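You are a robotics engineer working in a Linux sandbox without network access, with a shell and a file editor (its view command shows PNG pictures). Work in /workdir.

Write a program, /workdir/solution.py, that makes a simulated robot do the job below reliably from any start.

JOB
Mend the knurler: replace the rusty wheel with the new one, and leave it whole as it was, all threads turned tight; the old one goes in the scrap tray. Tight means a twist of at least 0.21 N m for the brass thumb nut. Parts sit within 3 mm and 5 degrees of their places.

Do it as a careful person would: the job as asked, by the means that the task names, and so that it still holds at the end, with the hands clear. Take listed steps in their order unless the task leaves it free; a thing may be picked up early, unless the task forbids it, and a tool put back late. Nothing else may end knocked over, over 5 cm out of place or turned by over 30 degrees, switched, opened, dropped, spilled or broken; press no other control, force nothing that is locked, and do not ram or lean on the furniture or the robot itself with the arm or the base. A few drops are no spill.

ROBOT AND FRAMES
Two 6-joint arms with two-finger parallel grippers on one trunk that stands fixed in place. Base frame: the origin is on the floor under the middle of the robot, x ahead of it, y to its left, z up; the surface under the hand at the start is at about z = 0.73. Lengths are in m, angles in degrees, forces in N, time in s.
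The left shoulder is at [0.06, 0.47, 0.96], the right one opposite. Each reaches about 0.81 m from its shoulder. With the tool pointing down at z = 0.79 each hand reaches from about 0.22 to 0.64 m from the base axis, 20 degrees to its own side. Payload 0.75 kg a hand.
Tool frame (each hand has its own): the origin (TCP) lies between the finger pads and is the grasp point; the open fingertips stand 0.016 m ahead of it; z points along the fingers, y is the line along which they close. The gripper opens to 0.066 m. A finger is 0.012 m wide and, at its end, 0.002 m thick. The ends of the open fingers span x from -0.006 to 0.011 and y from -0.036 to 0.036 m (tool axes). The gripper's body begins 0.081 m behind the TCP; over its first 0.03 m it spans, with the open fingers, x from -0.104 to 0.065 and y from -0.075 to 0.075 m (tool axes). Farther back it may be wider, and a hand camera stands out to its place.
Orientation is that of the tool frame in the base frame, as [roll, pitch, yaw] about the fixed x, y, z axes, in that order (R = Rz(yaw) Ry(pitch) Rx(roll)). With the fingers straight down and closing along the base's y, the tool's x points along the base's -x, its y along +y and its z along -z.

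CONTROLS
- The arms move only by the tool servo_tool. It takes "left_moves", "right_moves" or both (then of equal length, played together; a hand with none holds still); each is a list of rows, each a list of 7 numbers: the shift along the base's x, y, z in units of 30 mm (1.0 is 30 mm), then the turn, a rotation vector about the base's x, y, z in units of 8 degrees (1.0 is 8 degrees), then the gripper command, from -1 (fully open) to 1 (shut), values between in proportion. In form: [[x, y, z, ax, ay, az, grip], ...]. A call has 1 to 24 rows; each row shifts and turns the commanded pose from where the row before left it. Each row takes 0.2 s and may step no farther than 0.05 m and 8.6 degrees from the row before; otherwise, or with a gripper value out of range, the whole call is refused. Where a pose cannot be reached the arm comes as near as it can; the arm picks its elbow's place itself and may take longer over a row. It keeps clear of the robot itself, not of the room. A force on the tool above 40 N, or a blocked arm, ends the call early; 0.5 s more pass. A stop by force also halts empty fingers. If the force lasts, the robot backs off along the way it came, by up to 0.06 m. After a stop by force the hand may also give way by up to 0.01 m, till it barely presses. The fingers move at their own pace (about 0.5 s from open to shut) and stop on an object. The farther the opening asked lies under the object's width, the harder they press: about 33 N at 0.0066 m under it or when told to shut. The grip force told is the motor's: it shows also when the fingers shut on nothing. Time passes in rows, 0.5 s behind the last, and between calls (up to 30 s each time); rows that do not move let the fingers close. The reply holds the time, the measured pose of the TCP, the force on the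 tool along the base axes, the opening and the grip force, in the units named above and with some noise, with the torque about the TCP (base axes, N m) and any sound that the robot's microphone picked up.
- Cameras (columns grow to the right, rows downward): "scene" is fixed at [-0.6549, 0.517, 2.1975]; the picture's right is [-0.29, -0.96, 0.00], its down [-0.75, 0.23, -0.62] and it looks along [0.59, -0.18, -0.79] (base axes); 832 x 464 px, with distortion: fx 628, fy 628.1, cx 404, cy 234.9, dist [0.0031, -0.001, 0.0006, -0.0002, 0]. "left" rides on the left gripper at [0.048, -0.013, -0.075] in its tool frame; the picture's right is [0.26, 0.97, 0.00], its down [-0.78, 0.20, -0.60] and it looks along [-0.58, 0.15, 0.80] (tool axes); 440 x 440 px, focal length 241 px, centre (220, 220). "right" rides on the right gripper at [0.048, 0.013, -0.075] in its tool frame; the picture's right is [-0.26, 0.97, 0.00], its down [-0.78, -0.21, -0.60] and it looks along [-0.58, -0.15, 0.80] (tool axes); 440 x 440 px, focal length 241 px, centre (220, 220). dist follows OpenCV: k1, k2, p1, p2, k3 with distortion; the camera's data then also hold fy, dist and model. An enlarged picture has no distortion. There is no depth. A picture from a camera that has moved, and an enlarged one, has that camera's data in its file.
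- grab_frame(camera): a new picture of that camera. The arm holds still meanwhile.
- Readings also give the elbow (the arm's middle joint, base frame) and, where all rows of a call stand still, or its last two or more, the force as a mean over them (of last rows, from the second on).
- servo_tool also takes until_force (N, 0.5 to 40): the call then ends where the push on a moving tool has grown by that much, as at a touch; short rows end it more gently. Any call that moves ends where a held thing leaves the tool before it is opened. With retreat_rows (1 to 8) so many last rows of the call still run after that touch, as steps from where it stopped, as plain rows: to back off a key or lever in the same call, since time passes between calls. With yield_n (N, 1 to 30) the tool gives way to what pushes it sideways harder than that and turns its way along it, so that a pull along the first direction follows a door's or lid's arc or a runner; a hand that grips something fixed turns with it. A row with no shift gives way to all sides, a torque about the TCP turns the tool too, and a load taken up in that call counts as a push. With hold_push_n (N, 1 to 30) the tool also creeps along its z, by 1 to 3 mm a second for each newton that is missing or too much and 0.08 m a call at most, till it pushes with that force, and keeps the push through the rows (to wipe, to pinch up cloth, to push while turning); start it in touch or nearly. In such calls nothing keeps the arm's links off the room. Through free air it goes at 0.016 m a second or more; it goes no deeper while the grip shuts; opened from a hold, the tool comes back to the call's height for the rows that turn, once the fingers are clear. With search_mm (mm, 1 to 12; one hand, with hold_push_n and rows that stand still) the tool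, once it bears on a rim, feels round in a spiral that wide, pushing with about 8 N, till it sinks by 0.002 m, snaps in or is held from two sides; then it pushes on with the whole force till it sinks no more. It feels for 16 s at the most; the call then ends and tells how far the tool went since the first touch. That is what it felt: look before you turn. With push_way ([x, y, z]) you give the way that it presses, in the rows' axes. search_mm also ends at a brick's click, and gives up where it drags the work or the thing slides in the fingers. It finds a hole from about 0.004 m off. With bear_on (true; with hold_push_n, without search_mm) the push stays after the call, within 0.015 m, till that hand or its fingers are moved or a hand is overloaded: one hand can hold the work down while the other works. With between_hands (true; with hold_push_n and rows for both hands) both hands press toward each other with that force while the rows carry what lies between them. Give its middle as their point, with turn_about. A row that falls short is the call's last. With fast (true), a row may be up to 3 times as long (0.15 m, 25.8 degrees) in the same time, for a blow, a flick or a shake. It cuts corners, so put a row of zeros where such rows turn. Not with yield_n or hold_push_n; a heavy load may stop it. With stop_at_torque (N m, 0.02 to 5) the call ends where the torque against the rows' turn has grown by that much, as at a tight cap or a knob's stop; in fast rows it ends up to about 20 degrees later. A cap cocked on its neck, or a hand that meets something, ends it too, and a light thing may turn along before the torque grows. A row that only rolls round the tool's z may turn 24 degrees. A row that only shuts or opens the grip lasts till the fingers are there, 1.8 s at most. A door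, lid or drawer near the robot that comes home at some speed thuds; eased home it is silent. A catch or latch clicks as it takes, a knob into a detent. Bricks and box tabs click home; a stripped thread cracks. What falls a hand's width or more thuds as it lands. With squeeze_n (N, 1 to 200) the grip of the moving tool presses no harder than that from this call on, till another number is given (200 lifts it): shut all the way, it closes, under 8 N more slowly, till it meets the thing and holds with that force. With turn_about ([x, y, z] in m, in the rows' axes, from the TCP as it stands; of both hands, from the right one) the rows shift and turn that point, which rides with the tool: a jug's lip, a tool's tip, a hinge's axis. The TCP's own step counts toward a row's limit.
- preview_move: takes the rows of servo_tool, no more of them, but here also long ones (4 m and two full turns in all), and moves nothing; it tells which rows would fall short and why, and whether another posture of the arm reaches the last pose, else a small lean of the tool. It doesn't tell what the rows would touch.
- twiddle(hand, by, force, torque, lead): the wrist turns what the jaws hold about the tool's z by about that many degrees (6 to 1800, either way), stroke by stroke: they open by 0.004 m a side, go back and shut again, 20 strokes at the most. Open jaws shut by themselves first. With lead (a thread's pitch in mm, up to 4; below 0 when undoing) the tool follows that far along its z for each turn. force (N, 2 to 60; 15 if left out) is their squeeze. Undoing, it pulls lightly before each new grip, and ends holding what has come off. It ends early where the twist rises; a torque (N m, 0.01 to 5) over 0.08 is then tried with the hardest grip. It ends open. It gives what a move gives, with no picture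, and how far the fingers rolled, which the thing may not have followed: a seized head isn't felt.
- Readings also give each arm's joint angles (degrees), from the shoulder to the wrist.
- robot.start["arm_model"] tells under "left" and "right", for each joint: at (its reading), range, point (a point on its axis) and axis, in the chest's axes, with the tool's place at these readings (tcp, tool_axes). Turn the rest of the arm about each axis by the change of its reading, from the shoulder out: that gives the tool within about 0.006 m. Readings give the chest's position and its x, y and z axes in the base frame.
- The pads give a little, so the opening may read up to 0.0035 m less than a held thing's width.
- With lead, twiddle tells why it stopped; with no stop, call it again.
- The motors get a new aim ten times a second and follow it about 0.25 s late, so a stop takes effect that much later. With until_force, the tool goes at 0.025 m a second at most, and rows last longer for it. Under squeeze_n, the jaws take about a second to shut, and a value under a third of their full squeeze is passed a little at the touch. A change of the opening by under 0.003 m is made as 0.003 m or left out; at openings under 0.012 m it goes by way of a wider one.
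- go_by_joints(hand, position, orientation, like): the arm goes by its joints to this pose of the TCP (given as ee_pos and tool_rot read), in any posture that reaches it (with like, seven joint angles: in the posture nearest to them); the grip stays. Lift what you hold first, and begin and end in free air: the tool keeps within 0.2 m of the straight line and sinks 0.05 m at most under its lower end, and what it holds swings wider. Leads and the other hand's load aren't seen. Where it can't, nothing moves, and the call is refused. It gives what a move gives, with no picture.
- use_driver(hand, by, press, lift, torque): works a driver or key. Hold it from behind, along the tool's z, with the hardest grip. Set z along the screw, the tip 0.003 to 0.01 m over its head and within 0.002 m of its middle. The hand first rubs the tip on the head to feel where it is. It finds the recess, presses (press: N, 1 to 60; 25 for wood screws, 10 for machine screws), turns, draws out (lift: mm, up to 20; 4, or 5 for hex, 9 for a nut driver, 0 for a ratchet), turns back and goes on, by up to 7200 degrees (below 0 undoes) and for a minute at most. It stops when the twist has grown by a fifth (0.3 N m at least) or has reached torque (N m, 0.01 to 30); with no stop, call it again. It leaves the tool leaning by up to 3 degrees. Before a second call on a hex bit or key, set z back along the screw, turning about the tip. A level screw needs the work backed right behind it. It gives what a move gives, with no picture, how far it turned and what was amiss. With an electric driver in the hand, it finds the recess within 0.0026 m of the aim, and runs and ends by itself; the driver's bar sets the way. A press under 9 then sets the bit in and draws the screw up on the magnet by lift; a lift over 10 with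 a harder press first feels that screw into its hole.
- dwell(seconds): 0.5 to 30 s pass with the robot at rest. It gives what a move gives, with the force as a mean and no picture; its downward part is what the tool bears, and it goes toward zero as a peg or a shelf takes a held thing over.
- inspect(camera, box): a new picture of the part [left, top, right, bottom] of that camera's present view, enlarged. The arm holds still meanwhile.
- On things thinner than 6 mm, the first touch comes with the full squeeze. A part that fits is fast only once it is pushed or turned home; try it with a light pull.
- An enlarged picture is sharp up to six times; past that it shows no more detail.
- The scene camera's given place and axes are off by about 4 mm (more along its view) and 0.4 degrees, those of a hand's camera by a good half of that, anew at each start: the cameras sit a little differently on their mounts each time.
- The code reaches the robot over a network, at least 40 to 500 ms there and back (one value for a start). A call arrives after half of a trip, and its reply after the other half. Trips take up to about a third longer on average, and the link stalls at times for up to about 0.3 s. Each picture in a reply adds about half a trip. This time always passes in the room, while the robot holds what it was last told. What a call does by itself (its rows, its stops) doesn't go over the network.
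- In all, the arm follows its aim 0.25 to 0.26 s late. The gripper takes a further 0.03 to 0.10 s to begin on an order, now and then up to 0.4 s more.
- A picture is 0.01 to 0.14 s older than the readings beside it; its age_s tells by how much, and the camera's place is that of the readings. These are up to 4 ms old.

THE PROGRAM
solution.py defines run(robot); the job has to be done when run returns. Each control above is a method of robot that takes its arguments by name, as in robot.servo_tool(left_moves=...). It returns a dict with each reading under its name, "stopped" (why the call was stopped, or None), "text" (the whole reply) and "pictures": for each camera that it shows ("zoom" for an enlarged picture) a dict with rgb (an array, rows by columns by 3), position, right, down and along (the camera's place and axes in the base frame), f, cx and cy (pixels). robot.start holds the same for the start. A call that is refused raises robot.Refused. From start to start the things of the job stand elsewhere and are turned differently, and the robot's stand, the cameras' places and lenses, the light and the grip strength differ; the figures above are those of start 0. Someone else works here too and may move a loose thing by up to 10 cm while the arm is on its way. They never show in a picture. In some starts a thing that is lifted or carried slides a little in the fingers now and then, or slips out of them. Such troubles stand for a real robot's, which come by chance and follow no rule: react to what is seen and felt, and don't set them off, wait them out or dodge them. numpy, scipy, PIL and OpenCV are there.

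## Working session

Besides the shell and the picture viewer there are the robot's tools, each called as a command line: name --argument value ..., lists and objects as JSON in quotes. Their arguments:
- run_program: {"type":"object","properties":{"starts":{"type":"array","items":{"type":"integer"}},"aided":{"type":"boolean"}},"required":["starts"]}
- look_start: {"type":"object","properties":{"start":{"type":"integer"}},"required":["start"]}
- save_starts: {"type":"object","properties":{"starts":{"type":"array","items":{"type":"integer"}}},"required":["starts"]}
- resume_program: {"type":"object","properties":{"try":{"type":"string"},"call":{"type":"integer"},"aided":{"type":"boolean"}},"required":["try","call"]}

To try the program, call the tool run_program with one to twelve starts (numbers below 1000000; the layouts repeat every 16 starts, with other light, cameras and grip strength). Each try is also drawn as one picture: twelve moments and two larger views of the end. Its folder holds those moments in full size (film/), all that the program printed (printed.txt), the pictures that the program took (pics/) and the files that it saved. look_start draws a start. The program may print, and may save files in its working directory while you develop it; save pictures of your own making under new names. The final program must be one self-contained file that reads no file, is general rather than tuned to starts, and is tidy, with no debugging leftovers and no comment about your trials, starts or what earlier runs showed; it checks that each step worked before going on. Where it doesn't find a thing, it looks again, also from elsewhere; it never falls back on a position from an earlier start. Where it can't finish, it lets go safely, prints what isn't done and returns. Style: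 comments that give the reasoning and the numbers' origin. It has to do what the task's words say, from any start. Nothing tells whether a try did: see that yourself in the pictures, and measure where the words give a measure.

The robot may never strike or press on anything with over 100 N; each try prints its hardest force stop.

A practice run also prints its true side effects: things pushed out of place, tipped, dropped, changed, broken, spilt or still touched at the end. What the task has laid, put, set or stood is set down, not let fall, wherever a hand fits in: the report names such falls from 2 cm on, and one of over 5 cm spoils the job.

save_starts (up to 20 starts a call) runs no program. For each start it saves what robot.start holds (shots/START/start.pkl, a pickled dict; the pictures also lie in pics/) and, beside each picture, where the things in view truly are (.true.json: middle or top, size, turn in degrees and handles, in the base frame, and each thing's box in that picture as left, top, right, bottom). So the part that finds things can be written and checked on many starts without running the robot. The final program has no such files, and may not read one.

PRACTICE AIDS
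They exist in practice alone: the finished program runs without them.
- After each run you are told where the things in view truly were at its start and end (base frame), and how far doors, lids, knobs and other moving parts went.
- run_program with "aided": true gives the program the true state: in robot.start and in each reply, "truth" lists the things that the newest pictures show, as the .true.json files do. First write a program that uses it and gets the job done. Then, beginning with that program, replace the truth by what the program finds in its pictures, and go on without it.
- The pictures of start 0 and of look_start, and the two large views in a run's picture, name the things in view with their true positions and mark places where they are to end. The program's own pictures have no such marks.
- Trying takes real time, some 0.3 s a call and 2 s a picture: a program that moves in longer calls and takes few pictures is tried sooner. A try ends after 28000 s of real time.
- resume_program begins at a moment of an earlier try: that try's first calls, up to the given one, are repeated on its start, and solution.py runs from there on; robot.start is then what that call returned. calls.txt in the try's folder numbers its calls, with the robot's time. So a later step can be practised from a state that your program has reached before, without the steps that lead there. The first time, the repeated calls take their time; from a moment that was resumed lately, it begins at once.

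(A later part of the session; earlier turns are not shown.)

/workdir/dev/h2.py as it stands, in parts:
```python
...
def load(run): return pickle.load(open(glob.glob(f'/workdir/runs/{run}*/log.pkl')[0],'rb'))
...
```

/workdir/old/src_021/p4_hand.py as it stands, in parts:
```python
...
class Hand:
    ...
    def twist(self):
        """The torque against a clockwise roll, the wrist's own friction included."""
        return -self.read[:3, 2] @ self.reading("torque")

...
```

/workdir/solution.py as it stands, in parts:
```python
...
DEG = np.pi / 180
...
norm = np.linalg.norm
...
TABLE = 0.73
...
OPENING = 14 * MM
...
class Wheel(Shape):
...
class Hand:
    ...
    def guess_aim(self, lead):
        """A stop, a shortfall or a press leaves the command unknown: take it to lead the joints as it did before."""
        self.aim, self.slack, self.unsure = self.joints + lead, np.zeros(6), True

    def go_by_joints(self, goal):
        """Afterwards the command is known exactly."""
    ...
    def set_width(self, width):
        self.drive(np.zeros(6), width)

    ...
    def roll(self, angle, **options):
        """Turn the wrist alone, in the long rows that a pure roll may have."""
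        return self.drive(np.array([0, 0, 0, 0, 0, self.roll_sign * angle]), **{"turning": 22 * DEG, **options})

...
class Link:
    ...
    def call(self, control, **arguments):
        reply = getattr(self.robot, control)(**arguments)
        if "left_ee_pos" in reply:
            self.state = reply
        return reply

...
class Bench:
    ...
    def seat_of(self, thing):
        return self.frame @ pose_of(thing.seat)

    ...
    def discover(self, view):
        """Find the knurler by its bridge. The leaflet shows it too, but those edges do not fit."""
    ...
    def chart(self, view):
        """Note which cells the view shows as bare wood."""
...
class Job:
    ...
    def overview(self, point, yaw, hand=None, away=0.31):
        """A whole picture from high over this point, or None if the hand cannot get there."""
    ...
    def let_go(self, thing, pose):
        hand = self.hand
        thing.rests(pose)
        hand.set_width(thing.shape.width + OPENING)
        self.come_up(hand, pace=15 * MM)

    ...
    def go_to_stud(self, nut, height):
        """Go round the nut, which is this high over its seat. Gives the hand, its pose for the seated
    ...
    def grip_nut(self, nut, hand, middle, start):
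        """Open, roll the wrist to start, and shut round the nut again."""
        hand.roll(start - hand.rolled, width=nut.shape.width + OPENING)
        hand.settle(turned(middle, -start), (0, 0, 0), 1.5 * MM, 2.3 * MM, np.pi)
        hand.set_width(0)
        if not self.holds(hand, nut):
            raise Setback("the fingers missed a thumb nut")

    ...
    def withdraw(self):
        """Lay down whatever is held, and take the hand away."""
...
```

run_program --starts '[437,438,439,440,441,442,443,444,445,446,447,448]'

```text
start 437: the program ran to its end; ended at 554 s after 306 calls; force stops 0; side effects: none; picture: runs/061_start437/film.png
truly, at the start (base frame, m): new wheel middle [0.383, 0.004, 0.741], turned -108.0 degrees; yellow bridge middle [0.419, 0.115, 0.786], turned -45.0 degrees; brass thumb nut middle [0.378, 0.156, 0.799], turned -45.0 degrees; brass thumb nut middle [0.46, 0.074, 0.799], turned -45.0 degrees; rusty wheel middle [0.419, 0.115, 0.769], turned -45.0 degrees; scrap tray top [0.546, -0.032, 0.734], turned 126.0 degrees; scrap tray middle [0.546, -0.032, 0.745], turned -54.0 degrees; black lids middle [0.21, 0.337, 0.738], turned -45.0 degrees; leaflet middle [0.628, 0.3, 0.863], turned -49.0 degrees; sample box right back ear middle [0.197, 0.451, 0.731], turned to 0.0 degrees (shut 90.0, open 0.0)
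truly, at the end (base frame, m): new wheel middle [0.418, 0.115, 0.769], turned -90.0 degrees; yellow bridge middle [0.419, 0.114, 0.786], turned -45.0 degrees; brass thumb nut middle [0.378, 0.156, 0.799], turned -39.0 degrees; brass thumb nut middle [0.46, 0.074, 0.799], turned -52.0 degrees; rusty wheel middle [0.553, -0.043, 0.745], turned 0.0 degrees; scrap tray top [0.546, -0.033, 0.734], turned 126.0 degrees; leaflet middle [0.628, 0.3, 0.863], turned -49.0 degrees; leaflet middle [0.342, 0.766, 0.863], turned -45.0 degrees
truly, parts that move: sample box right back ear turns from 90 (shut) to 0 (open) degrees: 0 at the start, 0 to 0 on the way, 0 at the end; sample box right lid wing turns from 90 (shut) to 0 (open) degrees: 0 at the start, 0 to 0 on the way, 0 at the end; sample box back wall turns from 90 (shut) to 0 (open) degrees: -0 at the start, -0 to -0 on the way, -0 at the end; sample box lid turns from 90 (shut) to 0 (open) degrees: 0 at the start, 0 to 0 on the way, 0 at the end; sample box right side turns from 90 (shut) to 0 (open) degrees: 0 at the start, 0 to 0 on the way, 0 at the end

start 438: the program ran to its end; ended at 569 s after 297 calls; force stops 0; side effects: none; picture: runs/061_start438/film.png
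truly, at the start (base frame, m): new wheel middle [0.376, 0.114, 0.741], turned -60.0 degrees; yellow bridge middle [0.377, -0.015, 0.786], turned -90.0 degrees; brass thumb nut middle [0.377, 0.043, 0.799], turned -90.0 degrees; brass thumb nut middle [0.377, -0.073, 0.799], turned -90.0 degrees; rusty wheel middle [0.377, -0.015, 0.769], turned -90.0 degrees; scrap tray top [0.388, -0.178, 0.734], turned 106.0 degrees; scrap tray middle [0.388, -0.178, 0.745], turned -74.0 degrees; stirrers middle [0.262, 0.29, 0.738], turned -6.0 degrees; black lids middle [0.387, 0.29, 0.738], turned -90.0 degrees; sample box right side middle [0.358, 0.38, 0.731], turned to 0.0 degrees (shut 90.0, open 0.0); leaflet middle [0.668, -0.019, 0.863], turned -87.0 degrees; sample box right front ear middle [0.256, 0.38, 0.731], turned to -0.0 degrees (shut 90.0, open 0.0); sample box right back ear middle [0.458, 0.38, 0.731], turned to 0.0 degrees (shut 90.0, open 0.0); red plug middle [0.445, -0.458, 0.737], turned 180.0 degrees
truly, at the end (base frame, m): bronze bush middle [0.377, -0.015, 0.751], turned -90.0 degrees; new wheel middle [0.377, -0.015, 0.769], turned -45.0 degrees; yellow bridge middle [0.377, -0.015, 0.786], turned -90.0 degrees; brass thumb nut middle [0.377, 0.043, 0.799], turned -123.0 degrees; brass thumb nut middle [0.377, -0.073, 0.799], turned -53.0 degrees; rusty wheel middle [0.388, -0.178, 0.745], turned -44.0 degrees; scrap tray top [0.388, -0.178, 0.734], turned 106.0 degrees; black lids middle [0.387, 0.29, 0.738], turned -90.0 degrees; blue plug middle [0.405, -0.494, 0.737], turned 180.0 degrees; red plug middle [0.445, -0.458, 0.737], turned 180.0 degrees; sample box right back ear middle [0.458, 0.38, 0.731], turned to 0.0 degrees (shut 90.0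, open 0.0); black plug middle [0.485, -0.494, 0.737], turned 180.0 degrees; scrap tray middle [0.388, -0.178, 0.745], turned -74.0 degrees; yellow plug middle [0.525, -0.458, 0.737], turned 180.0 degrees; sample box right lid wing middle [0.557, 0.39, 0.731], turned to 0.0 degrees (shut 90.0, open 0.0); sample box lid middle [0.554, 0.5, 0.731], turned to 0.0 degrees (shut 90.0, open 0.0)
truly, parts that move: sample box right side turns from 90 (shut) to 0 (open) degrees: 0 at the start, 0 to 0 on the way, 0 at the end; sample box right front ear turns from 90 (shut) to 0 (open) degrees: -0 at the start, -0 to -0 on the way, -0 at the end; sample box right back ear turns from 90 (shut) to 0 (open) degrees: 0 at the start, 0 to 0 on the way, 0 at the end; sample box front wall turns from 90 (shut) to 0 (open) degrees: -0 at the start, -0 to -0 on the way, -0 at the end; sample box wall top turns from 90 (shut) to 0 (open) degrees: -0 at the start, -0 to -0 on the way, -0 at the end; sample box inner wall turns from 90 (shut) to 0 (open) degrees: 0 at the start, 0 to 0 on the way, 0 at the end; sample box back wall turns from 90 (shut) to 0 (open) degrees: -0 at the start, -0 to -0 on the way, -0 at the end; sample box right lid wing turns from 90 (shut) to 0 (open) degrees: 0 at the start, 0 to 0 on the way, 0 at the end

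start 439: the program ran to its end; ended at 532 s after 302 calls; force stops 0; side effects: none; picture: runs/061_start439/film.png
truly, at the start (base frame, m): new wheel middle [0.324, -0.062, 0.741], turned 52.0 degrees; yellow bridge middle [0.477, -0.115, 0.786], turned -90.0 degrees; brass thumb nut middle [0.477, -0.057, 0.799], turned -90.0 degrees; brass thumb nut middle [0.477, -0.173, 0.799], turned -90.0 degrees; rusty wheel middle [0.477, -0.115, 0.769], turned -90.0 degrees; scrap tray top [0.482, -0.286, 0.734], turned 91.0 degrees; scrap tray middle [0.482, -0.286, 0.745], turned -89.0 degrees; stirrers middle [0.362, 0.19, 0.738], turned -6.0 degrees; black lids middle [0.487, 0.19, 0.738], turned -90.0 degrees; red plug middle [0.545, -0.558, 0.737], turned 180.0 degrees; blue plug middle [0.505, -0.594, 0.737], turned 180.0 degrees; sample box right front ear middle [0.356, 0.28, 0.731], turned to -0.0 degrees (shut 90.0, open 0.0); sample box right side middle [0.458, 0.28, 0.731], turned to 0.0 degrees (shut 90.0, open 0.0); black plug middle [0.585, -0.594, 0.737], turned 180.0 degrees; yellow plug middle [0.625, -0.558, 0.737], turned 180.0 degrees; leaflet middle [0.706, -0.048, 0.863], turned -90.0 degrees
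truly, at the end (base frame, m): new wheel middle [0.477, -0.115, 0.769], turned 36.0 degrees; yellow bridge middle [0.477, -0.115, 0.786], turned -90.0 degrees; brass thumb nut middle [0.477, -0.057, 0.799], turned -28.0 degrees; brass thumb nut middle [0.477, -0.173, 0.799], turned -30.0 degrees; rusty wheel middle [0.483, -0.283, 0.745], turned -46.0 degrees; scrap tray top [0.482, -0.286, 0.734], turned 91.0 degrees; sample box inner wall middle [0.305, 0.4, 0.731], turned to 0.0 degrees (shut 90.0, open 0.0); sample box wall top middle [0.331, 0.4, 0.731], turned to -0.0 degrees (shut 90.0, open 0.0); sample box front wall middle [0.358, 0.4, 0.731], turned to -0.0 degrees (shut 90.0, open 0.0); sample box left front ear middle [0.356, 0.52, 0.731], turned to -0.0 degrees (shut 90.0, open 0.0); sample box right front ear middle [0.356, 0.28, 0.731], turned to -0.0 degrees (shut 90.0, open 0.0); sample box middle [0.458, 0.4, 0.731], turned -90.0 degrees; white lids middle [0.367, 0.61, 0.738], turned -90.0 degrees; sample box left side middle [0.458, 0.52, 0.731], turned to 0.0 degrees (shut 90.0, open 0.0); sample box right side middle [0.458, 0.28, 0.731], turned to 0.0 degrees (shut 90.0, open 0.0); stirrers middle [0.362, 0.19, 0.738], turned -6.0 degrees
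truly, parts that move: sample box right front ear turns from 90 (shut) to 0 (open) degrees: -0 at the start, -0 to -0 on the way, -0 at the end; sample box right side turns from 90 (shut) to 0 (open) degrees: 0 at the start, 0 to 0 on the way, 0 at the end; sample box inner wall turns from 90 (shut) to 0 (open) degrees: 0 at the start, 0 to 0 on the way, 0 at the end; sample box wall top turns from 90 (shut) to 0 (open) degrees: -0 at the start, -0 to -0 on the way, -0 at the end; sample box front wall turns from 90 (shut) to 0 (open) degrees: -0 at the start, -0 to -0 on the way, -0 at the end; sample box left side turns from 90 (shut) to 0 (open) degrees: 0 at the start, 0 to 0 on the way, 0 at the end; sample box right back ear turns from 90 (shut) to 0 (open) degrees: 0 at the start, 0 to 0 on the way, 0 at the end; sample box left front ear turns from 90 (shut) to 0 (open) degrees: -0 at the start, -0 to -0 on the way, -0 at the end

start 440: the program ran to its end; ended at 738 s after 316 calls; force stops 0; side effects: none; picture: runs/061_start440/film.png
truly, at the start (base frame, m): new wheel middle [0.267, 0.181, 0.741], turned -37.0 degrees; yellow bridge middle [0.377, 0.085, 0.786], turned -90.0 degrees; brass thumb nut middle [0.377, 0.143, 0.799], turned -90.0 degrees; brass thumb nut middle [0.377, 0.027, 0.799], turned -90.0 degrees; rusty wheel middle [0.377, 0.085, 0.769], turned -90.0 degrees; scrap tray top [0.32, -0.097, 0.734], turned 71.0 degrees; scrap tray middle [0.32, -0.097, 0.745], turned -109.0 degrees; black lids middle [0.387, 0.39, 0.738], turned -90.0 degrees; stirrers middle [0.262, 0.39, 0.738], turned -6.0 degrees; sample box right side middle [0.358, 0.48, 0.731], turned to 0.0 degrees (shut 90.0, open 0.0);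 sample box right back ear middle [0.458, 0.48, 0.731], turned to 0.0 degrees (shut 90.0, open 0.0); leaflet middle [0.618, 0.122, 0.863], turned -100.0 degrees; sample box right front ear middle [0.256, 0.48, 0.731], turned to -0.0 degrees (shut 90.0, open 0.0); sample box right lid wing middle [0.556, 0.49, 0.731], turned to 0.0 degrees (shut 90.0, open 0.0)
truly, at the end (base frame, m): new wheel middle [0.377, 0.085, 0.769], turned -83.0 degrees; yellow bridge middle [0.377, 0.085, 0.786], turned -90.0 degrees; brass thumb nut middle [0.377, 0.143, 0.799], turned -133.0 degrees; brass thumb nut middle [0.377, 0.027, 0.799], turned -117.0 degrees; rusty wheel middle [0.322, -0.103, 0.745], turned -137.0 degrees; scrap tray top [0.32, -0.097, 0.734], turned 71.0 degrees; stirrers middle [0.262, 0.39, 0.738], turned -6.0 degrees; sample box right front ear middle [0.256, 0.48, 0.731], turned to -0.0 degrees (shut 90.0, open 0.0); black lids middle [0.387, 0.39, 0.738], turned -90.0 degrees; sample box right side middle [0.358, 0.48, 0.731], turned to 0.0 degrees (shut 90.0, open 0.0); blue plug middle [0.405, -0.394, 0.737], turned 180.0 degrees; red plug middle [0.445, -0.358, 0.737], turned 180.0 degrees; sample box front wall middle [0.258, 0.6, 0.731], turned to -0.0 degrees (shut 90.0, open 0.0); sample box wall top middle [0.231, 0.6, 0.731], turned to -0.0 degrees (shut 90.0, open 0.0); sample box right back ear middle [0.458, 0.48, 0.731], turned to 0.0 degrees (shut 90.0, open 0.0); black plug middle [0.485, -0.394, 0.737], turned 180.0 degrees
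truly, parts that move: sample box right side turns from 90 (shut) to 0 (open) degrees: 0 at the start, 0 to 0 on the way, 0 at the end; sample box right back ear turns from 90 (shut) to 0 (open) degrees: 0 at the start, 0 to 0 on the way, 0 at the end; sample box right front ear turns from 90 (shut) to 0 (open) degrees: -0 at the start, -0 to -0 on the way, -0 at the end; sample box right lid wing turns from 90 (shut) to 0 (open) degrees: 0 at the start, 0 to 0 on the way, 0 at the end; sample box front wall turns from 90 (shut) to 0 (open) degrees: -0 at the start, -0 to -0 on the way, -0 at the end; sample box wall top turns from 90 (shut) to 0 (open) degrees: -0 at the start, -0 to -0 on the way, -0 at the end; sample box inner wall turns from 90 (shut) to 0 (open) degrees: 0 at the start, 0 to 0 on the way, 0 at the end; sample box back wall turns from 90 (shut) to 0 (open) degrees: -0 at the start, -0 to -0 on the way, -0 at the end
Trying again: the bridge no longer lies as it did

start 441: the program ran to its end; ended at 564 s after 337 calls; force stops 0; side effects: none; picture: runs/061_start441/film.png
truly, at the start (base frame, m): new wheel middle [0.312, 0.103, 0.741], turned -13.0 degrees; yellow bridge middle [0.377, -0.015, 0.786], turned -90.0 degrees; brass thumb nut middle [0.377, 0.043, 0.799], turned -90.0 degrees; brass thumb nut middle [0.377, -0.073, 0.799], turned -90.0 degrees; rusty wheel middle [0.377, -0.015, 0.769], turned -90.0 degrees; scrap tray top [0.401, -0.185, 0.734], turned 65.0 degrees; scrap tray middle [0.401, -0.185, 0.745], turned -115.0 degrees; black lids middle [0.387, 0.29, 0.738], turned -90.0 degrees; stirrers middle [0.262, 0.29, 0.738], turned -6.0 degrees; leaflet middle [0.624, 0.013, 0.863], turned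 -90.0 degrees; sample box right side middle [0.358, 0.38, 0.731], turned to 0.0 degrees (shut 90.0, open 0.0); sample box right front ear middle [0.256, 0.38, 0.731], turned to -0.0 degrees (shut 90.0, open 0.0); sample box right back ear middle [0.458, 0.38, 0.731], turned to 0.0 degrees (shut 90.0, open 0.0); red plug middle [0.445, -0.458, 0.737], turned 180.0 degrees
truly, at the end (base frame, m): new wheel middle [0.377, -0.015, 0.769], turned -16.0 degrees; yellow bridge middle [0.377, -0.015, 0.786], turned -90.0 degrees; brass thumb nut middle [0.377, 0.043, 0.799], turned -117.0 degrees; brass thumb nut middle [0.377, -0.073, 0.799], turned -91.0 degrees; rusty wheel middle [0.401, -0.184, 0.745], turned -90.0 degrees; scrap tray top [0.401, -0.185, 0.734], turned 65.0 degrees; sample box right front ear middle [0.256, 0.38, 0.731], turned to -0.0 degrees (shut 90.0, open 0.0); sample box right side middle [0.358, 0.38, 0.731], turned to 0.0 degrees (shut 90.0, open 0.0); stirrers middle [0.262, 0.29, 0.738], turned -6.0 degrees; sample box front wall middle [0.258, 0.5, 0.731], turned to -0.0 degrees (shut 90.0, open 0.0); sample box wall top middle [0.231, 0.5, 0.731], turned to -0.0 degrees (shut 90.0, open 0.0); sample box inner wall middle [0.205, 0.5, 0.731], turned to 0.0 degrees (shut 90.0, open 0.0); sample box middle [0.358, 0.5, 0.731], turned -90.0 degrees; black lids middle [0.387, 0.29, 0.738], turned -90.0 degrees; blue plug middle [0.405, -0.494, 0.737], turned 180.0 degrees; red plug middle [0.445, -0.458, 0.737], turned 180.0 degrees
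truly, parts that move: sample box right side turns from 90 (shut) to 0 (open) degrees: 0 at the start, 0 to 0 on the way, 0 at the end; sample box right front ear turns from 90 (shut) to 0 (open) degrees: -0 at the start, -0 to -0 on the way, -0 at the end; sample box right back ear turns from 90 (shut) to 0 (open) degrees: 0 at the start, 0 to 0 on the way, 0 at the end; sample box front wall turns from 90 (shut) to 0 (open) degrees: -0 at the start, -0 to -0 on the way, -0 at the end; sample box wall top turns from 90 (shut) to 0 (open) degrees: -0 at the start, -0 to -0 on the way, -0 at the end; sample box inner wall turns from 90 (shut) to 0 (open) degrees: 0 at the start, 0 to 0 on the way, 0 at the end; sample box right lid wing turns from 90 (shut) to 0 (open) degrees: 0 at the start, 0 to 0 on the way, 0 at the end
Trying again: a thumb nut could not be lined up

start 442: the program ran to its end; ended at 718 s after 419 calls; force stops 0; side effects: none; picture: runs/061_start442/film.png
truly, at the start (base frame, m): new wheel middle [0.361, 0.036, 0.741], turned 169.0 degrees; yellow bridge middle [0.477, 0.085, 0.786], turned -90.0 degrees; brass thumb nut middle [0.477, 0.143, 0.799], turned -90.0 degrees; brass thumb nut middle [0.477, 0.027, 0.799], turned -90.0 degrees; rusty wheel middle [0.477, 0.085, 0.769], turned -90.0 degrees; scrap tray top [0.515, -0.063, 0.734], turned 107.0 degrees; stirrers middle [0.362, 0.39, 0.738], turned -6.0 degrees; black lids middle [0.487, 0.39, 0.738], turned -90.0 degrees; scrap tray middle [0.515, -0.063, 0.745], turned -73.0 degrees; sample box right front ear middle [0.356, 0.48, 0.731], turned to -0.0 degrees (shut 90.0, open 0.0); sample box right side middle [0.458, 0.48, 0.731], turned to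 0.0 degrees (shut 90.0, open 0.0); sample box right back ear middle [0.558, 0.48, 0.731], turned to 0.0 degrees (shut 90.0, open 0.0); red plug middle [0.545, -0.358, 0.737], turned 180.0 degrees; leaflet middle [0.746, 0.066, 0.863], turned -98.0 degrees; blue plug middle [0.505, -0.394, 0.737], turned 180.0 degrees
truly, at the end (base frame, m): new wheel middle [0.477, 0.085, 0.769], turned -177.0 degrees; yellow bridge middle [0.477, 0.085, 0.786], turned -90.0 degrees; brass thumb nut middle [0.477, 0.143, 0.799], turned -135.0 degrees; brass thumb nut middle [0.477, 0.027, 0.799], turned -142.0 degrees; rusty wheel middle [0.516, -0.056, 0.745], turned -93.0 degrees; scrap tray top [0.515, -0.063, 0.734], turned 107.0 degrees; stirrers middle [0.362, 0.39, 0.738], turned -6.0 degrees; sample box right front ear middle [0.356, 0.48, 0.731], turned to -0.0 degrees (shut 90.0, open 0.0); sample box right side middle [0.458, 0.48, 0.731], turned to 0.0 degrees (shut 90.0, open 0.0); black lids middle [0.487, 0.39, 0.738], turned -90.0 degrees; sample box inner wall middle [0.305, 0.6, 0.731], turned to 0.0 degrees (shut 90.0, open 0.0); sample box wall top middle [0.331, 0.6, 0.731], turned to -0.0 degrees (shut 90.0, open 0.0); sample box front wall middle [0.358, 0.6, 0.731], turned to -0.0 degrees (shut 90.0, open 0.0); blue plug middle [0.505, -0.394, 0.737], turned 180.0 degrees; sample box middle [0.458, 0.6, 0.731], turned -90.0 degrees; red plug middle [0.545, -0.358, 0.737], turned 180.0 degrees
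truly, parts that move: sample box right front ear turns from 90 (shut) to 0 (open) degrees: -0 at the start, -0 to -0 on the way, -0 at the end; sample box right side turns from 90 (shut) to 0 (open) degrees: 0 at the start, 0 to 0 on the way, 0 at the end; sample box right back ear turns from 90 (shut) to 0 (open) degrees: 0 at the start, 0 to 0 on the way, 0 at the end; sample box inner wall turns from 90 (shut) to 0 (open) degrees: 0 at the start, 0 to 0 on the way, 0 at the end; sample box wall top turns from 90 (shut) to 0 (open) degrees: -0 at the start, -0 to -0 on the way, -0 at the end; sample box front wall turns from 90 (shut) to 0 (open) degrees: -0 at the start, -0 to -0 on the way, -0 at the end; sample box right lid wing turns from 90 (shut) to 0 (open) degrees: 0 at the start, 0 to 0 on the way, 0 at the end; sample box back wall turns from 90 (shut) to 0 (open) degrees: -0 at the start, -0 to -0 on the way, -0 at the end
Trying again: the rusty wheel no longer lies as it did
Trying again: the place for the rusty wheel is out of reach

start 443: the program ran to its end; ended at 580 s after 341 calls; force stops 0; side effects: none; picture: runs/061_start443/film.png
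truly, at the start (base frame, m): bronze bush middle [0.377, -0.015, 0.751], turned -90.0 degrees; new wheel middle [0.339, 0.124, 0.741], turned -129.0 degrees; yellow bridge middle [0.377, -0.015, 0.786], turned -90.0 degrees; brass thumb nut middle [0.377, 0.043, 0.799], turned -90.0 degrees; brass thumb nut middle [0.377, -0.073, 0.799], turned -90.0 degrees; rusty wheel middle [0.377, -0.015, 0.769], turned -90.0 degrees; scrap tray top [0.463, -0.171, 0.734], turned 70.0 degrees; stirrers middle [0.262, 0.29, 0.738], turned -6.0 degrees; scrap tray middle [0.463, -0.171, 0.745], turned -110.0 degrees; black lids middle [0.387, 0.29, 0.738], turned -90.0 degrees; sample box right front ear middle [0.256, 0.38, 0.731], turned to -0.0 degrees (shut 90.0, open 0.0)
truly, at the end (base frame, m): bronze bush middle [0.377, -0.015, 0.751], turned -90.0 degrees; new wheel middle [0.377, -0.015, 0.769], turned -109.0 degrees; yellow bridge middle [0.377, -0.015, 0.786], turned -91.0 degrees; brass thumb nut middle [0.377, 0.043, 0.799], turned -126.0 degrees; brass thumb nut middle [0.377, -0.073, 0.799], turned -68.0 degrees; rusty wheel middle [0.464, -0.17, 0.745], turned -106.0 degrees; scrap tray top [0.463, -0.171, 0.734], turned 70.0 degrees; sample box right front ear middle [0.256, 0.38, 0.731], turned to -0.0 degrees (shut 90.0, open 0.0); stirrers middle [0.262, 0.29, 0.738], turned -6.0 degrees; sample box right side middle [0.358, 0.38, 0.731], turned to 0.0 degrees (shut 90.0, open 0.0); sample box front wall middle [0.258, 0.5, 0.731], turned to -0.0 degrees (shut 90.0, open 0.0); sample box middle [0.358, 0.5, 0.731], turned -90.0 degrees; black lids middle [0.387, 0.29, 0.738], turned -90.0 degrees; blue plug middle [0.405, -0.494, 0.737], turned 180.0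 degrees; red plug middle [0.445, -0.458, 0.737], turned 180.0 degrees; sample box right back ear middle [0.458, 0.38, 0.731], turned to 0.0 degrees (shut 90.0, open 0.0)
truly, parts that move: sample box right front ear turns from 90 (shut) to 0 (open) degrees: -0 at the start, -0 to -0 on the way, -0 at the end; sample box right side turns from 90 (shut) to 0 (open) degrees: 0 at the start, 0 to 0 on the way, 0 at the end; sample box front wall turns from 90 (shut) to 0 (open) degrees: -0 at the start, -0 to -0 on the way, -0 at the end; sample box wall top turns from 90 (shut) to 0 (open) degrees: -0 at the start, -0 to -0 on the way, -0 at the end; sample box inner wall turns from 90 (shut) to 0 (open) degrees: 0 at the start, 0 to 0 on the way, 0 at the end; sample box right back ear turns from 90 (shut) to 0 (open) degrees: 0 at the start, 0 to 0 on the way, 0 at the end; sample box back wall turns from 90 (shut) to 0 (open) degrees: -0 at the start, -0 to -0 on the way, -0 at the end; sample box left front ear turns from 90 (shut) to 0 (open) degrees: -0 at the start, -0 to -0 on the way, -0 at the end
Trying again: the left hand was stopped: stopped in row 11 (left hand): the held thing left the tool; the commanded pose is now the measured one

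start 444: the program ran to its end; ended at 513 s after 293 calls; force stops 0; side effects: none; picture: runs/061_start444/film.png
truly, at the start (base frame, m): new wheel middle [0.414, 0.146, 0.741], turned 58.0 degrees; yellow bridge middle [0.377, -0.015, 0.786], turned -90.0 degrees; brass thumb nut middle [0.377, 0.043, 0.799], turned -90.0 degrees; brass thumb nut middle [0.377, -0.073, 0.799], turned -90.0 degrees; rusty wheel middle [0.377, -0.015, 0.769], turned -90.0 degrees; scrap tray top [0.337, -0.203, 0.734], turned 74.0 degrees; black lids middle [0.387, 0.29, 0.738], turned -90.0 degrees; stirrers middle [0.262, 0.29, 0.738], turned -6.0 degrees; scrap tray middle [0.337, -0.203, 0.745], turned -106.0 degrees; leaflet middle [0.641, -0.006, 0.863], turned -79.0 degrees; sample box right side middle [0.358, 0.38, 0.731], turned to 0.0 degrees (shut 90.0, open 0.0); sample box right front ear middle [0.256, 0.38, 0.731], turned to -0.0 degrees (shut 90.0, open 0.0); sample box right back ear middle [0.458, 0.38, 0.731], turned to 0.0 degrees (shut 90.0, open 0.0)
truly, at the end (base frame, m): new wheel middle [0.377, -0.015, 0.769], turned 45.0 degrees; yellow bridge middle [0.377, -0.015, 0.786], turned -90.0 degrees; brass thumb nut middle [0.377, 0.043, 0.799], turned -105.0 degrees; brass thumb nut middle [0.377, -0.073, 0.799], turned -58.0 degrees; rusty wheel middle [0.335, -0.202, 0.745], turned -74.0 degrees; scrap tray top [0.337, -0.202, 0.734], turned 74.0 degrees; sample box right front ear middle [0.256, 0.38, 0.731], turned to -0.0 degrees (shut 90.0, open 0.0); sample box right side middle [0.358, 0.38, 0.731], turned to 0.0 degrees (shut 90.0, open 0.0); sample box front wall middle [0.258, 0.5, 0.731], turned to -0.0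 degrees (shut 90.0, open 0.0); stirrers middle [0.262, 0.29, 0.738], turned -6.0 degrees; sample box wall top middle [0.231, 0.5, 0.731], turned to -0.0 degrees (shut 90.0, open 0.0); sample box inner wall middle [0.205, 0.5, 0.731], turned to 0.0 degrees (shut 90.0, open 0.0); sample box middle [0.358, 0.5, 0.731], turned -90.0 degrees; black lids middle [0.387, 0.29, 0.738], turned -90.0 degrees; blue plug middle [0.405, -0.494, 0.737], turned 180.0 degrees; red plug middle [0.445, -0.458, 0.737], turned 180.0 degrees
truly, parts that move: sample box right side turns from 90 (shut) to 0 (open) degrees: 0 at the start, 0 to 0 on the way, 0 at the end; sample box right front ear turns from 90 (shut) to 0 (open) degrees: -0 at the start, -0 to -0 on the way, -0 at the end; sample box right back ear turns from 90 (shut) to 0 (open) degrees: 0 at the start, 0 to 0 on the way, 0 at the end; sample box front wall turns from 90 (shut) to 0 (open) degrees: -0 at the start, -0 to -0 on the way, -0 at the end; sample box inner wall turns from 90 (shut) to 0 (open) degrees: 0 at the start, 0 to 0 on the way, 0 at the end; sample box back wall turns from 90 (shut) to 0 (open) degrees: -0 at the start, -0 to -0 on the way, -0 at the end; sample box left side turns from 90 (shut) to 0 (open) degrees: 0 at the start, 0 to 0 on the way, 0 at the end; sample box right lid wing turns from 90 (shut) to 0 (open) degrees: 0 at the start, 0 to 0 on the way, 0 at the end

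start 445: the program ran to its end; ended at 612 s after 348 calls; force stops 0; side effects: none; picture: runs/061_start445/film.png
truly, at the start (base frame, m): new wheel middle [0.453, 0.098, 0.741], turned -112.0 degrees; yellow bridge middle [0.427, -0.065, 0.786], turned -90.0 degrees; brass thumb nut middle [0.427, -0.007, 0.799], turned -90.0 degrees; brass thumb nut middle [0.427, -0.123, 0.799], turned -90.0 degrees; rusty wheel middle [0.427, -0.065, 0.769], turned -90.0 degrees; scrap tray top [0.434, -0.211, 0.734], turned -88.0 degrees; scrap tray middle [0.434, -0.211, 0.745], turned 92.0 degrees; stirrers middle [0.312, 0.24, 0.738], turned -6.0 degrees; black lids middle [0.437, 0.24, 0.738], turned -90.0 degrees; sample box right front ear middle [0.306, 0.33, 0.731], turned to -0.0 degrees (shut 90.0, open 0.0); sample box right side middle [0.408, 0.33, 0.731], turned to 0.0 degrees (shut 90.0, open 0.0); leaflet middle [0.683, -0.046, 0.863], turned -86.0 degrees; sample box right back ear middle [0.508, 0.33, 0.731], turned to 0.0 degrees (shut 90.0, open 0.0)
truly, at the end (base frame, m): bronze bush middle [0.427, -0.065, 0.751], turned -90.0 degrees; new wheel middle [0.427, -0.065, 0.769], turned -145.0 degrees; yellow bridge middle [0.427, -0.065, 0.786], turned -90.0 degrees; brass thumb nut middle [0.427, -0.007, 0.799], turned 9.0 degrees; brass thumb nut middle [0.427, -0.123, 0.799], turned -43.0 degrees; rusty wheel middle [0.442, -0.209, 0.745], turned -29.0 degrees; scrap tray top [0.434, -0.211, 0.734], turned -88.0 degrees; sample box wall top middle [0.281, 0.45, 0.731], turned to -0.0 degrees (shut 90.0, open 0.0); sample box inner wall middle [0.255, 0.45, 0.731], turned to 0.0 degrees (shut 90.0, open 0.0); sample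 box front wall middle [0.308, 0.45, 0.731], turned to -0.0 degrees (shut 90.0, open 0.0); sample box right front ear middle [0.306, 0.33, 0.731], turned to -0.0 degrees (shut 90.0, open 0.0); sample box middle [0.408, 0.45, 0.731], turned -90.0 degrees; sample box right side middle [0.408, 0.33, 0.731], turned to 0.0 degrees (shut 90.0, open 0.0); stirrers middle [0.312, 0.24, 0.738], turned -6.0 degrees; sample box left front ear middle [0.306, 0.57, 0.731], turned to -0.0 degrees (shut 90.0, open 0.0); sample box left side middle [0.408, 0.57, 0.731], turned to 0.0 degrees (shut 90.0, open 0.0)
truly, parts that move: sample box right front ear turns from 90 (shut) to 0 (open) degrees: -0 at the start, -0 to -0 on the way, -0 at the end; sample box right side turns from 90 (shut) to 0 (open) degrees: 0 at the start, 0 to 0 on the way, 0 at the end; sample box right back ear turns from 90 (shut) to 0 (open) degrees: 0 at the start, 0 to 0 on the way, 0 at the end; sample box wall top turns from 90 (shut) to 0 (open) degrees: -0 at the start, -0 to -0 on the way, -0 at the end; sample box inner wall turns from 90 (shut) to 0 (open) degrees: 0 at the start, 0 to 0 on the way, 0 at the end; sample box front wall turns from 90 (shut) to 0 (open) degrees: -0 at the start, -0 to -0 on the way, -0 at the end; sample box left front ear turns from 90 (shut) to 0 (open) degrees: -0 at the start, -0 to -0 on the way, -0 at the end; sample box left side turns from 90 (shut) to 0 (open) degrees: 0 at the start, 0 to 0 on the way, 0 at the end
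Trying again: the bridge no longer lies as it did

start 446: the program ran to its end; ended at 573 s after 326 calls; force stops 0; side effects: none; picture: runs/061_start446/film.png
truly, at the start (base frame, m): new wheel middle [0.5, 0.023, 0.741], turned -63.0 degrees; yellow bridge middle [0.427, 0.035, 0.786], turned -90.0 degrees; brass thumb nut middle [0.427, 0.093, 0.799], turned -90.0 degrees; brass thumb nut middle [0.427, -0.023, 0.799], turned -90.0 degrees; rusty wheel middle [0.427, 0.035, 0.769], turned -90.0 degrees; scrap tray top [0.43, -0.135, 0.734], turned 81.0 degrees; scrap tray middle [0.43, -0.135, 0.745], turned -99.0 degrees; stirrers middle [0.312, 0.34, 0.738], turned -6.0 degrees; black lids middle [0.437, 0.34, 0.738], turned -90.0 degrees; leaflet middle [0.657, 0.021, 0.863], turned -94.0 degrees; sample box right front ear middle [0.306, 0.43, 0.731], turned to -0.0 degrees (shut 90.0, open 0.0); sample box right side middle [0.408, 0.43, 0.731], turned to 0.0 degrees (shut 90.0, open 0.0); red plug middle [0.495, -0.408, 0.737], turned 180.0 degrees
truly, at the end (base frame, m): new wheel middle [0.427, 0.035, 0.769], turned -92.0 degrees; yellow bridge middle [0.427, 0.035, 0.786], turned -90.0 degrees; brass thumb nut middle [0.427, 0.093, 0.799], turned -134.0 degrees; brass thumb nut middle [0.427, -0.023, 0.799], turned -55.0 degrees; rusty wheel middle [0.433, -0.135, 0.745], turned -91.0 degrees; scrap tray top [0.43, -0.134, 0.734], turned 81.0 degrees; stirrers middle [0.312, 0.34, 0.738], turned -6.0 degrees; sample box right front ear middle [0.306, 0.43, 0.731], turned to -0.0 degrees (shut 90.0, open 0.0); sample box right side middle [0.408, 0.43, 0.731], turned to 0.0 degrees (shut 90.0, open 0.0);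 sample box wall top middle [0.281, 0.55, 0.731], turned to -0.0 degrees (shut 90.0, open 0.0); sample box inner wall middle [0.255, 0.55, 0.731], turned to 0.0 degrees (shut 90.0, open 0.0); sample box front wall middle [0.308, 0.55, 0.731], turned to -0.0 degrees (shut 90.0, open 0.0); black lids middle [0.437, 0.34, 0.738], turned -90.0 degrees; blue plug middle [0.455, -0.444, 0.737], turned 180.0 degrees; sample box middle [0.408, 0.55, 0.731], turned -90.0 degrees; red plug middle [0.495, -0.408, 0.737], turned 180.0 degrees
truly, parts that move: sample box right front ear turns from 90 (shut) to 0 (open) degrees: -0 at the start, -0 to -0 on the way, -0 at the end; sample box right side turns from 90 (shut) to 0 (open) degrees: 0 at the start, 0 to 0 on the way, 0 at the end; sample box inner wall turns from 90 (shut) to 0 (open) degrees: 0 at the start, 0 to 0 on the way, 0 at the end; sample box wall top turns from 90 (shut) to 0 (open) degrees: -0 at the start, -0 to -0 on the way, -0 at the end; sample box front wall turns from 90 (shut) to 0 (open) degrees: -0 at the start, -0 to -0 on the way, -0 at the end; sample box right back ear turns from 90 (shut) to 0 (open) degrees: 0 at the start, 0 to 0 on the way, 0 at the end; sample box right lid wing turns from 90 (shut) to 0 (open) degrees: 0 at the start, 0 to 0 on the way, 0 at the end; sample box back wall turns from 90 (shut) to 0 (open) degrees: -0 at the start, -0 to -0 on the way, -0 at the end

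start 447: the program ran to its end; ended at 595 s after 304 calls; force stops 0; side effects: none; picture: runs/061_start447/film.png
truly, at the start (base frame, m): new wheel middle [0.345, 0.153, 0.741], turned 38.0 degrees; yellow bridge middle [0.427, 0.035, 0.786], turned -90.0 degrees; brass thumb nut middle [0.427, 0.093, 0.799], turned -90.0 degrees; brass thumb nut middle [0.427, -0.023, 0.799], turned -90.0 degrees; rusty wheel middle [0.427, 0.035, 0.769], turned -90.0 degrees; scrap tray top [0.389, -0.131, 0.734], turned 99.0 degrees; scrap tray middle [0.389, -0.131, 0.745], turned -81.0 degrees; leaflet middle [0.582, 0.144, 0.863], turned -90.0 degrees; stirrers middle [0.312, 0.34, 0.738], turned -6.0 degrees; black lids middle [0.437, 0.34, 0.738], turned -90.0 degrees; sample box right front ear middle [0.306, 0.43, 0.731], turned to -0.0 degrees (shut 90.0, open 0.0); sample box right side middle [0.408, 0.43, 0.731], turned to 0.0 degrees (shut 90.0, open 0.0); sample box right back ear middle [0.508, 0.43, 0.731], turned to 0.0 degrees (shut 90.0, open 0.0); red plug middle [0.495, -0.408, 0.737], turned 180.0 degrees
truly, at the end (base frame, m): new wheel middle [0.427, 0.035, 0.769], turned -21.0 degrees; yellow bridge middle [0.427, 0.034, 0.786], turned -90.0 degrees; brass thumb nut middle [0.427, 0.093, 0.799], turned -132.0 degrees; brass thumb nut middle [0.427, -0.023, 0.799], turned -46.0 degrees; rusty wheel middle [0.386, -0.131, 0.745], turned -13.0 degrees; scrap tray top [0.387, -0.133, 0.734], turned 99.0 degrees; sample box right front ear middle [0.306, 0.43, 0.731], turned to -0.0 degrees (shut 90.0, open 0.0); sample box right side middle [0.408, 0.43, 0.731], turned to 0.0 degrees (shut 90.0, open 0.0); sample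 box front wall middle [0.308, 0.55, 0.731], turned to -0.0 degrees (shut 90.0, open 0.0); black lids middle [0.437, 0.34, 0.738], turned -90.0 degrees; blue plug middle [0.455, -0.444, 0.737], turned 180.0 degrees; sample box middle [0.408, 0.55, 0.731], turned -90.0 degrees; red plug middle [0.495, -0.408, 0.737], turned 180.0 degrees; sample box right back ear middle [0.508, 0.43, 0.731], turned to 0.0 degrees (shut 90.0, open 0.0); black plug middle [0.535, -0.444, 0.737], turned 180.0 degrees; sample box back wall middle [0.509, 0.55, 0.731], turned to -0.0 degrees (shut 90.0, open 0.0)
truly, parts that move: sample box right front ear turns from 90 (shut) to 0 (open) degrees: -0 at the start, -0 to -0 on the way, -0 at the end; sample box right side turns from 90 (shut) to 0 (open) degrees: 0 at the start, 0 to 0 on the way, 0 at the end; sample box right back ear turns from 90 (shut) to 0 (open) degrees: 0 at the start, 0 to 0 on the way, 0 at the end; sample box wall top turns from 90 (shut) to 0 (open) degrees: -0 at the start, -0 to -0 on the way, -0 at the end; sample box inner wall turns from 90 (shut) to 0 (open) degrees: 0 at the start, 0 to 0 on the way, 0 at the end; sample box front wall turns from 90 (shut) to 0 (open) degrees: -0 at the start, -0 to -0 on the way, -0 at the end; sample box back wall turns from 90 (shut) to 0 (open) degrees: -0 at the start, -0 to -0 on the way, -0 at the end; sample box right lid wing turns from 90 (shut) to 0 (open) degrees: 0 at the start, 0 to 0 on the way, 0 at the end

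start 448: the program ran to its end; ended at 559 s after 320 calls; force stops 0; side effects: none; picture: runs/061_start448/film.png
truly, at the start (base frame, m): new wheel middle [0.239, 0.137, 0.741], turned -37.0 degrees; yellow bridge middle [0.277, 0.256, 0.786], turned -45.0 degrees; brass thumb nut middle [0.236, 0.297, 0.799], turned -45.0 degrees; brass thumb nut middle [0.318, 0.215, 0.799], turned -45.0 degrees; rusty wheel middle [0.277, 0.256, 0.769], turned -45.0 degrees; scrap tray top [0.386, 0.087, 0.734], turned 129.0 degrees; leaflet middle [0.439, 0.491, 0.863], turned -55.0 degrees; scrap tray middle [0.386, 0.087, 0.745], turned -51.0 degrees; sample box right lid wing middle [0.118, 0.669, 0.731], turned to 0.0 degrees (shut 90.0, open 0.0); red plug middle [0.639, -0.009, 0.737], turned -135.0 degrees; blue plug middle [0.636, -0.063, 0.737], turned -135.0 degrees
truly, at the end (base frame, m): new wheel middle [0.278, 0.256, 0.769], turned -84.0 degrees; yellow bridge middle [0.277, 0.256, 0.786], turned -44.0 degrees; brass thumb nut middle [0.236, 0.297, 0.799], turned 25.0 degrees; brass thumb nut middle [0.318, 0.215, 0.799], turned -54.0 degrees; rusty wheel middle [0.391, 0.084, 0.745], turned -44.0 degrees; scrap tray top [0.387, 0.087, 0.734], turned 129.0 degrees; leaflet middle [0.439, 0.491, 0.863], turned -55.0 degrees; sample box right lid wing middle [0.118, 0.669, 0.731], turned to 0.0 degrees (shut 90.0, open 0.0); scrap tray middle [0.387, 0.087, 0.745], turned -51.0 degrees
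truly, parts that move: sample box right lid wing turns from 90 (shut) to 0 (open) degrees: 0 at the start, 0 to 0 on the way, 0 at the end; sample box lid turns from 90 (shut) to 0 (open) degrees: 0 at the start, 0 to 0 on the way, 0 at the end; sample box back wall turns from 90 (shut) to 0 (open) degrees: -0 at the start, -0 to -0 on the way, -0 at the end; sample box lid flap turns from 90 (shut) to 0 (open) degrees: 0 at the start, 0 to 0 on the way, 0 at the end
Trying again: the bridge had to be drawn clear first
Trying again: the left hand was stopped: stopped in row 8 (left hand): the held thing left the tool; the commanded pose is now the measured one
```

```bash
cd /workdir && cat dev/mid.py && cat dev/logwrap.py | head -80; for r in 061_start448 061_start445 060_start425 060_start426 061_start442; do tail -1 runs/$r/calls.txt; done; ls shots | head -50 | tr '\n' ' '
```

```text
# ---- practice only: survey from an old log, then go on from a state of another try
_MID=None
_prepare=Job.prepare
def _p(job):
    _prepare(job)
    spec=_MID
    if not spec: return
    bench=job.bench; link=job.hand.link; rob=link.robot
    true=level([*spec['knurler'][:2],TABLE],spec['knurler'][2]*DEG)
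    if abs(gap(true,bench.frame)[5])>np.pi/2: true=turned(true,np.pi)
    to=bench.frame@inverse(true)
    named=dict(nut0=bench.nuts[0],nut1=bench.nuts[1],bridge=bench.bridge,old=bench.old,new=bench.new,tray=bench.tray)
    for key,(x,y,z,yaw,*form) in spec['things'].items():
        named[key].rests(to@level([x,y,z],yaw*DEG)); named[key].forms[1:]=[named[key].fallen] if key!='tray' else []; named[key].shape=named[key].forms[form[0] if form else 0]
    if getattr(rob,'live',False):
        del rob.old[len(rob.log):]; spec['state']={k:v for k,v in rob._r.start.items() if k!='pictures'}
        _pickle.dump(spec,open('mid.pkl','wb'))
    link.state=spec['state']
    for h in job.hands: h.guess_aim(0.0); h.grip=float(np.clip(1-2*h.width/h.OPEN,-1,1))
    job.hand=job.hands[spec['hand']]
    for h in job.hands:
        if norm(h.off(h.home)[:3])<30*MM: h.go_by_joints(h.home)
    del job.to_do[1:spec['step']]
    if spec.get('recover'):
        with suppress(Setback): job.recover(named[spec['recover']])
Job.prepare=_p


# ---- development logging
import pickle as _pickle, traceback as _tb, time as _time, os as _os
from PIL import Image as _Image
def mmdeg(v): return np.r_[v[:3]/MM,v[3:]/DEG]
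_RESUME=None
class _Rec:
    def __init__(s,robot):
        s._r=robot; s.start=robot.start; s.Refused=robot.Refused; s.log=[]; s.old=[]; s.live=not hasattr(type(robot),'replay')
        if _RESUME and s.live:
            s.start,old=_pickle.load(open(f'/workdir/runs/{_RESUME[0]}/log.pkl','rb')); s.old=old[:_RESUME[1]]
    def __getattr__(s,n):
        def f(**k):
            if len(s.log)<len(s.old):
                m,kk,r=s.old[len(s.log)]; assert m==n,(len(s.log),m,n); s.log.append((m,kk,r))
                if 'refused' in r: raise s.Refused(r['refused'])
                return {**r,'pictures':{a:{**b,'rgb':cv2.imdecode(b['png'],1)} for a,b in r.get('pictures',{}).items()}}
            try: r=getattr(s._r,n)(**k)
            except s.Refused as e:
                s.log.append((n,k,{'refused':str(e)})); note('REFUSED',str(e)[:200]); raise
            s.log.append((n,k,{**r,'pictures':{a:{**{x:y for x,y in b.items() if x!='rgb'},'png':cv2.imencode('.png',b['rgb'])[1] if s.live else None} for a,b in r.get('pictures',{}).items()}})); return r
        return f
_NOTES=[]; _REC=[None]
def note(*a):
    with np.printoptions(precision=2,suppress=True,linewidth=200):
        _NOTES.append('[%d] '%(len(_REC[0].log) if _REC[0] else 0)+' '.join(('%.4g'%x if isinstance(x,float) else str(x)) for x in a))
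_run=run
def run(robot):
    t0=_time.time()
    rec=_REC[0]=_Rec(robot)
    try: _run(rec)
    except Exception:
        note(_tb.format_exc()); print(_tb.format_exc()[-400:])
    finally:
        note('real %.0f s'%(_time.time()-t0),'cpu %.0f'%_time.process_time(),'clock',[r.get('clock') for n,k,r in rec.log][-1:])
        if rec.live:
            _pickle.dump((rec.start,rec.log),open('log.pkl','wb')); open('notes.txt','w').write('\n'.join(_NOTES)+'\n')
320 558.6 s servo_tool
348 611.6 s servo_tool
304 556.7 s servo_tool
476 846.5 s servo_tool
419 717.5 s servo_tool
0 1 10 100 101 102 103 104 105 106 107 108 109 11 110 111 112 113 114 115 116 117 118 119 12 120 121 122 123 124 125 126 127 128 129 13 130 131 132 133 134 135 136 137 138 14 15 2 3 4 
```

save_starts --starts '[448,445,426]'

```text
shots/448: start.pkl, pics/000_scene.true.json, pics/000_right.true.json, pics/000_left.true.json
shots/445: start.pkl, pics/000_scene.true.json, pics/000_right.true.json, pics/000_left.true.json
shots/426: start.pkl, pics/000_scene.true.json, pics/000_right.true.json, pics/000_left.true.json
```

```bash
cd /workdir && cat > dev/twist.py <<'E'


# ---- practice only: measure how much twist the finished nuts hold
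import pickle
def run(robot):
    class R:
        Refused = robot.Refused
        start = pickle.load(open('/workdir/shots/%d/start.pkl' % _START, 'rb'))
        def __getattr__(s, n): return getattr(robot, n)
    job = Job(R()); bench = job.bench
    link = job.hand.link
    link.state = robot.start
    for h in job.hands:
        h.guess_aim(0.0); h.grip = float(np.clip(1 - 2 * h.width / h.OPEN, -1, 1)); h.go_by_joints(h.home)
    for x, y in ((0.42, 0.1), (0.42, -0.12), (0.34, 0.28)):
        view = job.overview(np.array([x, y, TABLE]), 0)
        if view and bench.discover(view): break
    bench.old.shape = Wheel(); bench.chart(view)
    def angle(nut):
        t = link.call('grab_frame', camera='scene')['truth']
        t += link.call('grab_frame', camera=job.hand.side)['truth']
        c = [o for o in t if 'thumb nut' in o['name']]
        o = min(c, key=lambda o: norm(np.array(o['middle'][:2]) - bench.seat_of(nut)[:2, 3]))
        return [v for k, v in o.items() if 'turn' in k]
    for nut in bench.nuts:
        hand, middle, half = job.go_to_stud(nut, 0)
        print('nut at', bench.seat_of(nut)[:2, 3].round(3), 'angle', angle(nut))
        for aim in (0.17, 0.21, 0.26, 0.34):
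            job.grip_nut(nut, hand, middle, 18 * DEG)
            before = link.call('dwell', seconds=1)[hand.side + '_torque'][2]
            met = hand.roll(-34 * DEG, turning=1.5 * DEG, stop_at_torque=aim)
            held = link.call('dwell', seconds=1)[hand.side + '_torque'][2]
            hand.set_width(nut.shape.width + OPENING)
            free = link.call('dwell', seconds=1)[hand.side + '_torque'][2]
            print(' aim', aim, 'met', met, 'torque before/held/free', before, held, free, 'rolled', round(hand.rolled / DEG - 18, 1), 'nut angle', angle(nut))
        job.let_go(nut, bench.seat_of(nut))
    job.withdraw()
E
mk(){ cat old/final_060.py dev/twist.py > solution.py; echo "_START=$1" >> solution.py; python3 -m py_compile solution.py; }; mk 448; head -c 700 shots/0/*scene*.true.json shots/0/pics/*scene*.true.json 2>/dev/null
```

```text
==> shots/0/pics/000_scene.true.json <==
{"time_s": 0.0, "things": [{"name": "new wheel", "centre": [0.239, 0.137, 0.741], "size": [0.048, 0.048, 0.022], "yaw": -37.0, "tilt": 0, "foot_top_z": [0.73, 0.752], "box": [431, 275, 449, 288]}, {"name": "yellow bridge", "centre": [0.277, 0.256, 0.786], "size": [0.15, 0.032, 0.01], "yaw": -45.0, "tilt": 0, "foot_top_z": [0.781, 0.791], "box": [376, 255, 412, 298]}, {"name": "brass thumb nut", "centre": [0.236, 0.297, 0.799], "size": [0.03, 0.03, 0.016], "yaw": -45.0, "tilt": 0, "foot_top_z": [0.791, 0.807], "box": [378, 282, 390, 293]}, {"name": "brass thumb nut", "centre": [0.318, 0.215, 0.799], "size": [0.03, 0.03, 0.016], "yaw": -45.0, "tilt": 0, "foot_top_z": [0.791, 0.807], "box": [39
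```

```bash
cd /workdir && sed -i "s/o\['middle'\]/o['centre']/; s/return \[v for k, v in o.items() if 'turn' in k\]/return o['yaw'], o['centre'][:2]/" dev/twist.py && cat > twist.sh <<'E'
#!/bin/bash
cd /workdir; cat old/final_060.py dev/twist.py > solution.py; echo "_START=$1" >> solution.py; python3 -m py_compile solution.py
E
chmod +x twist.sh && ./twist.sh 448
```

```text
(no output)
```

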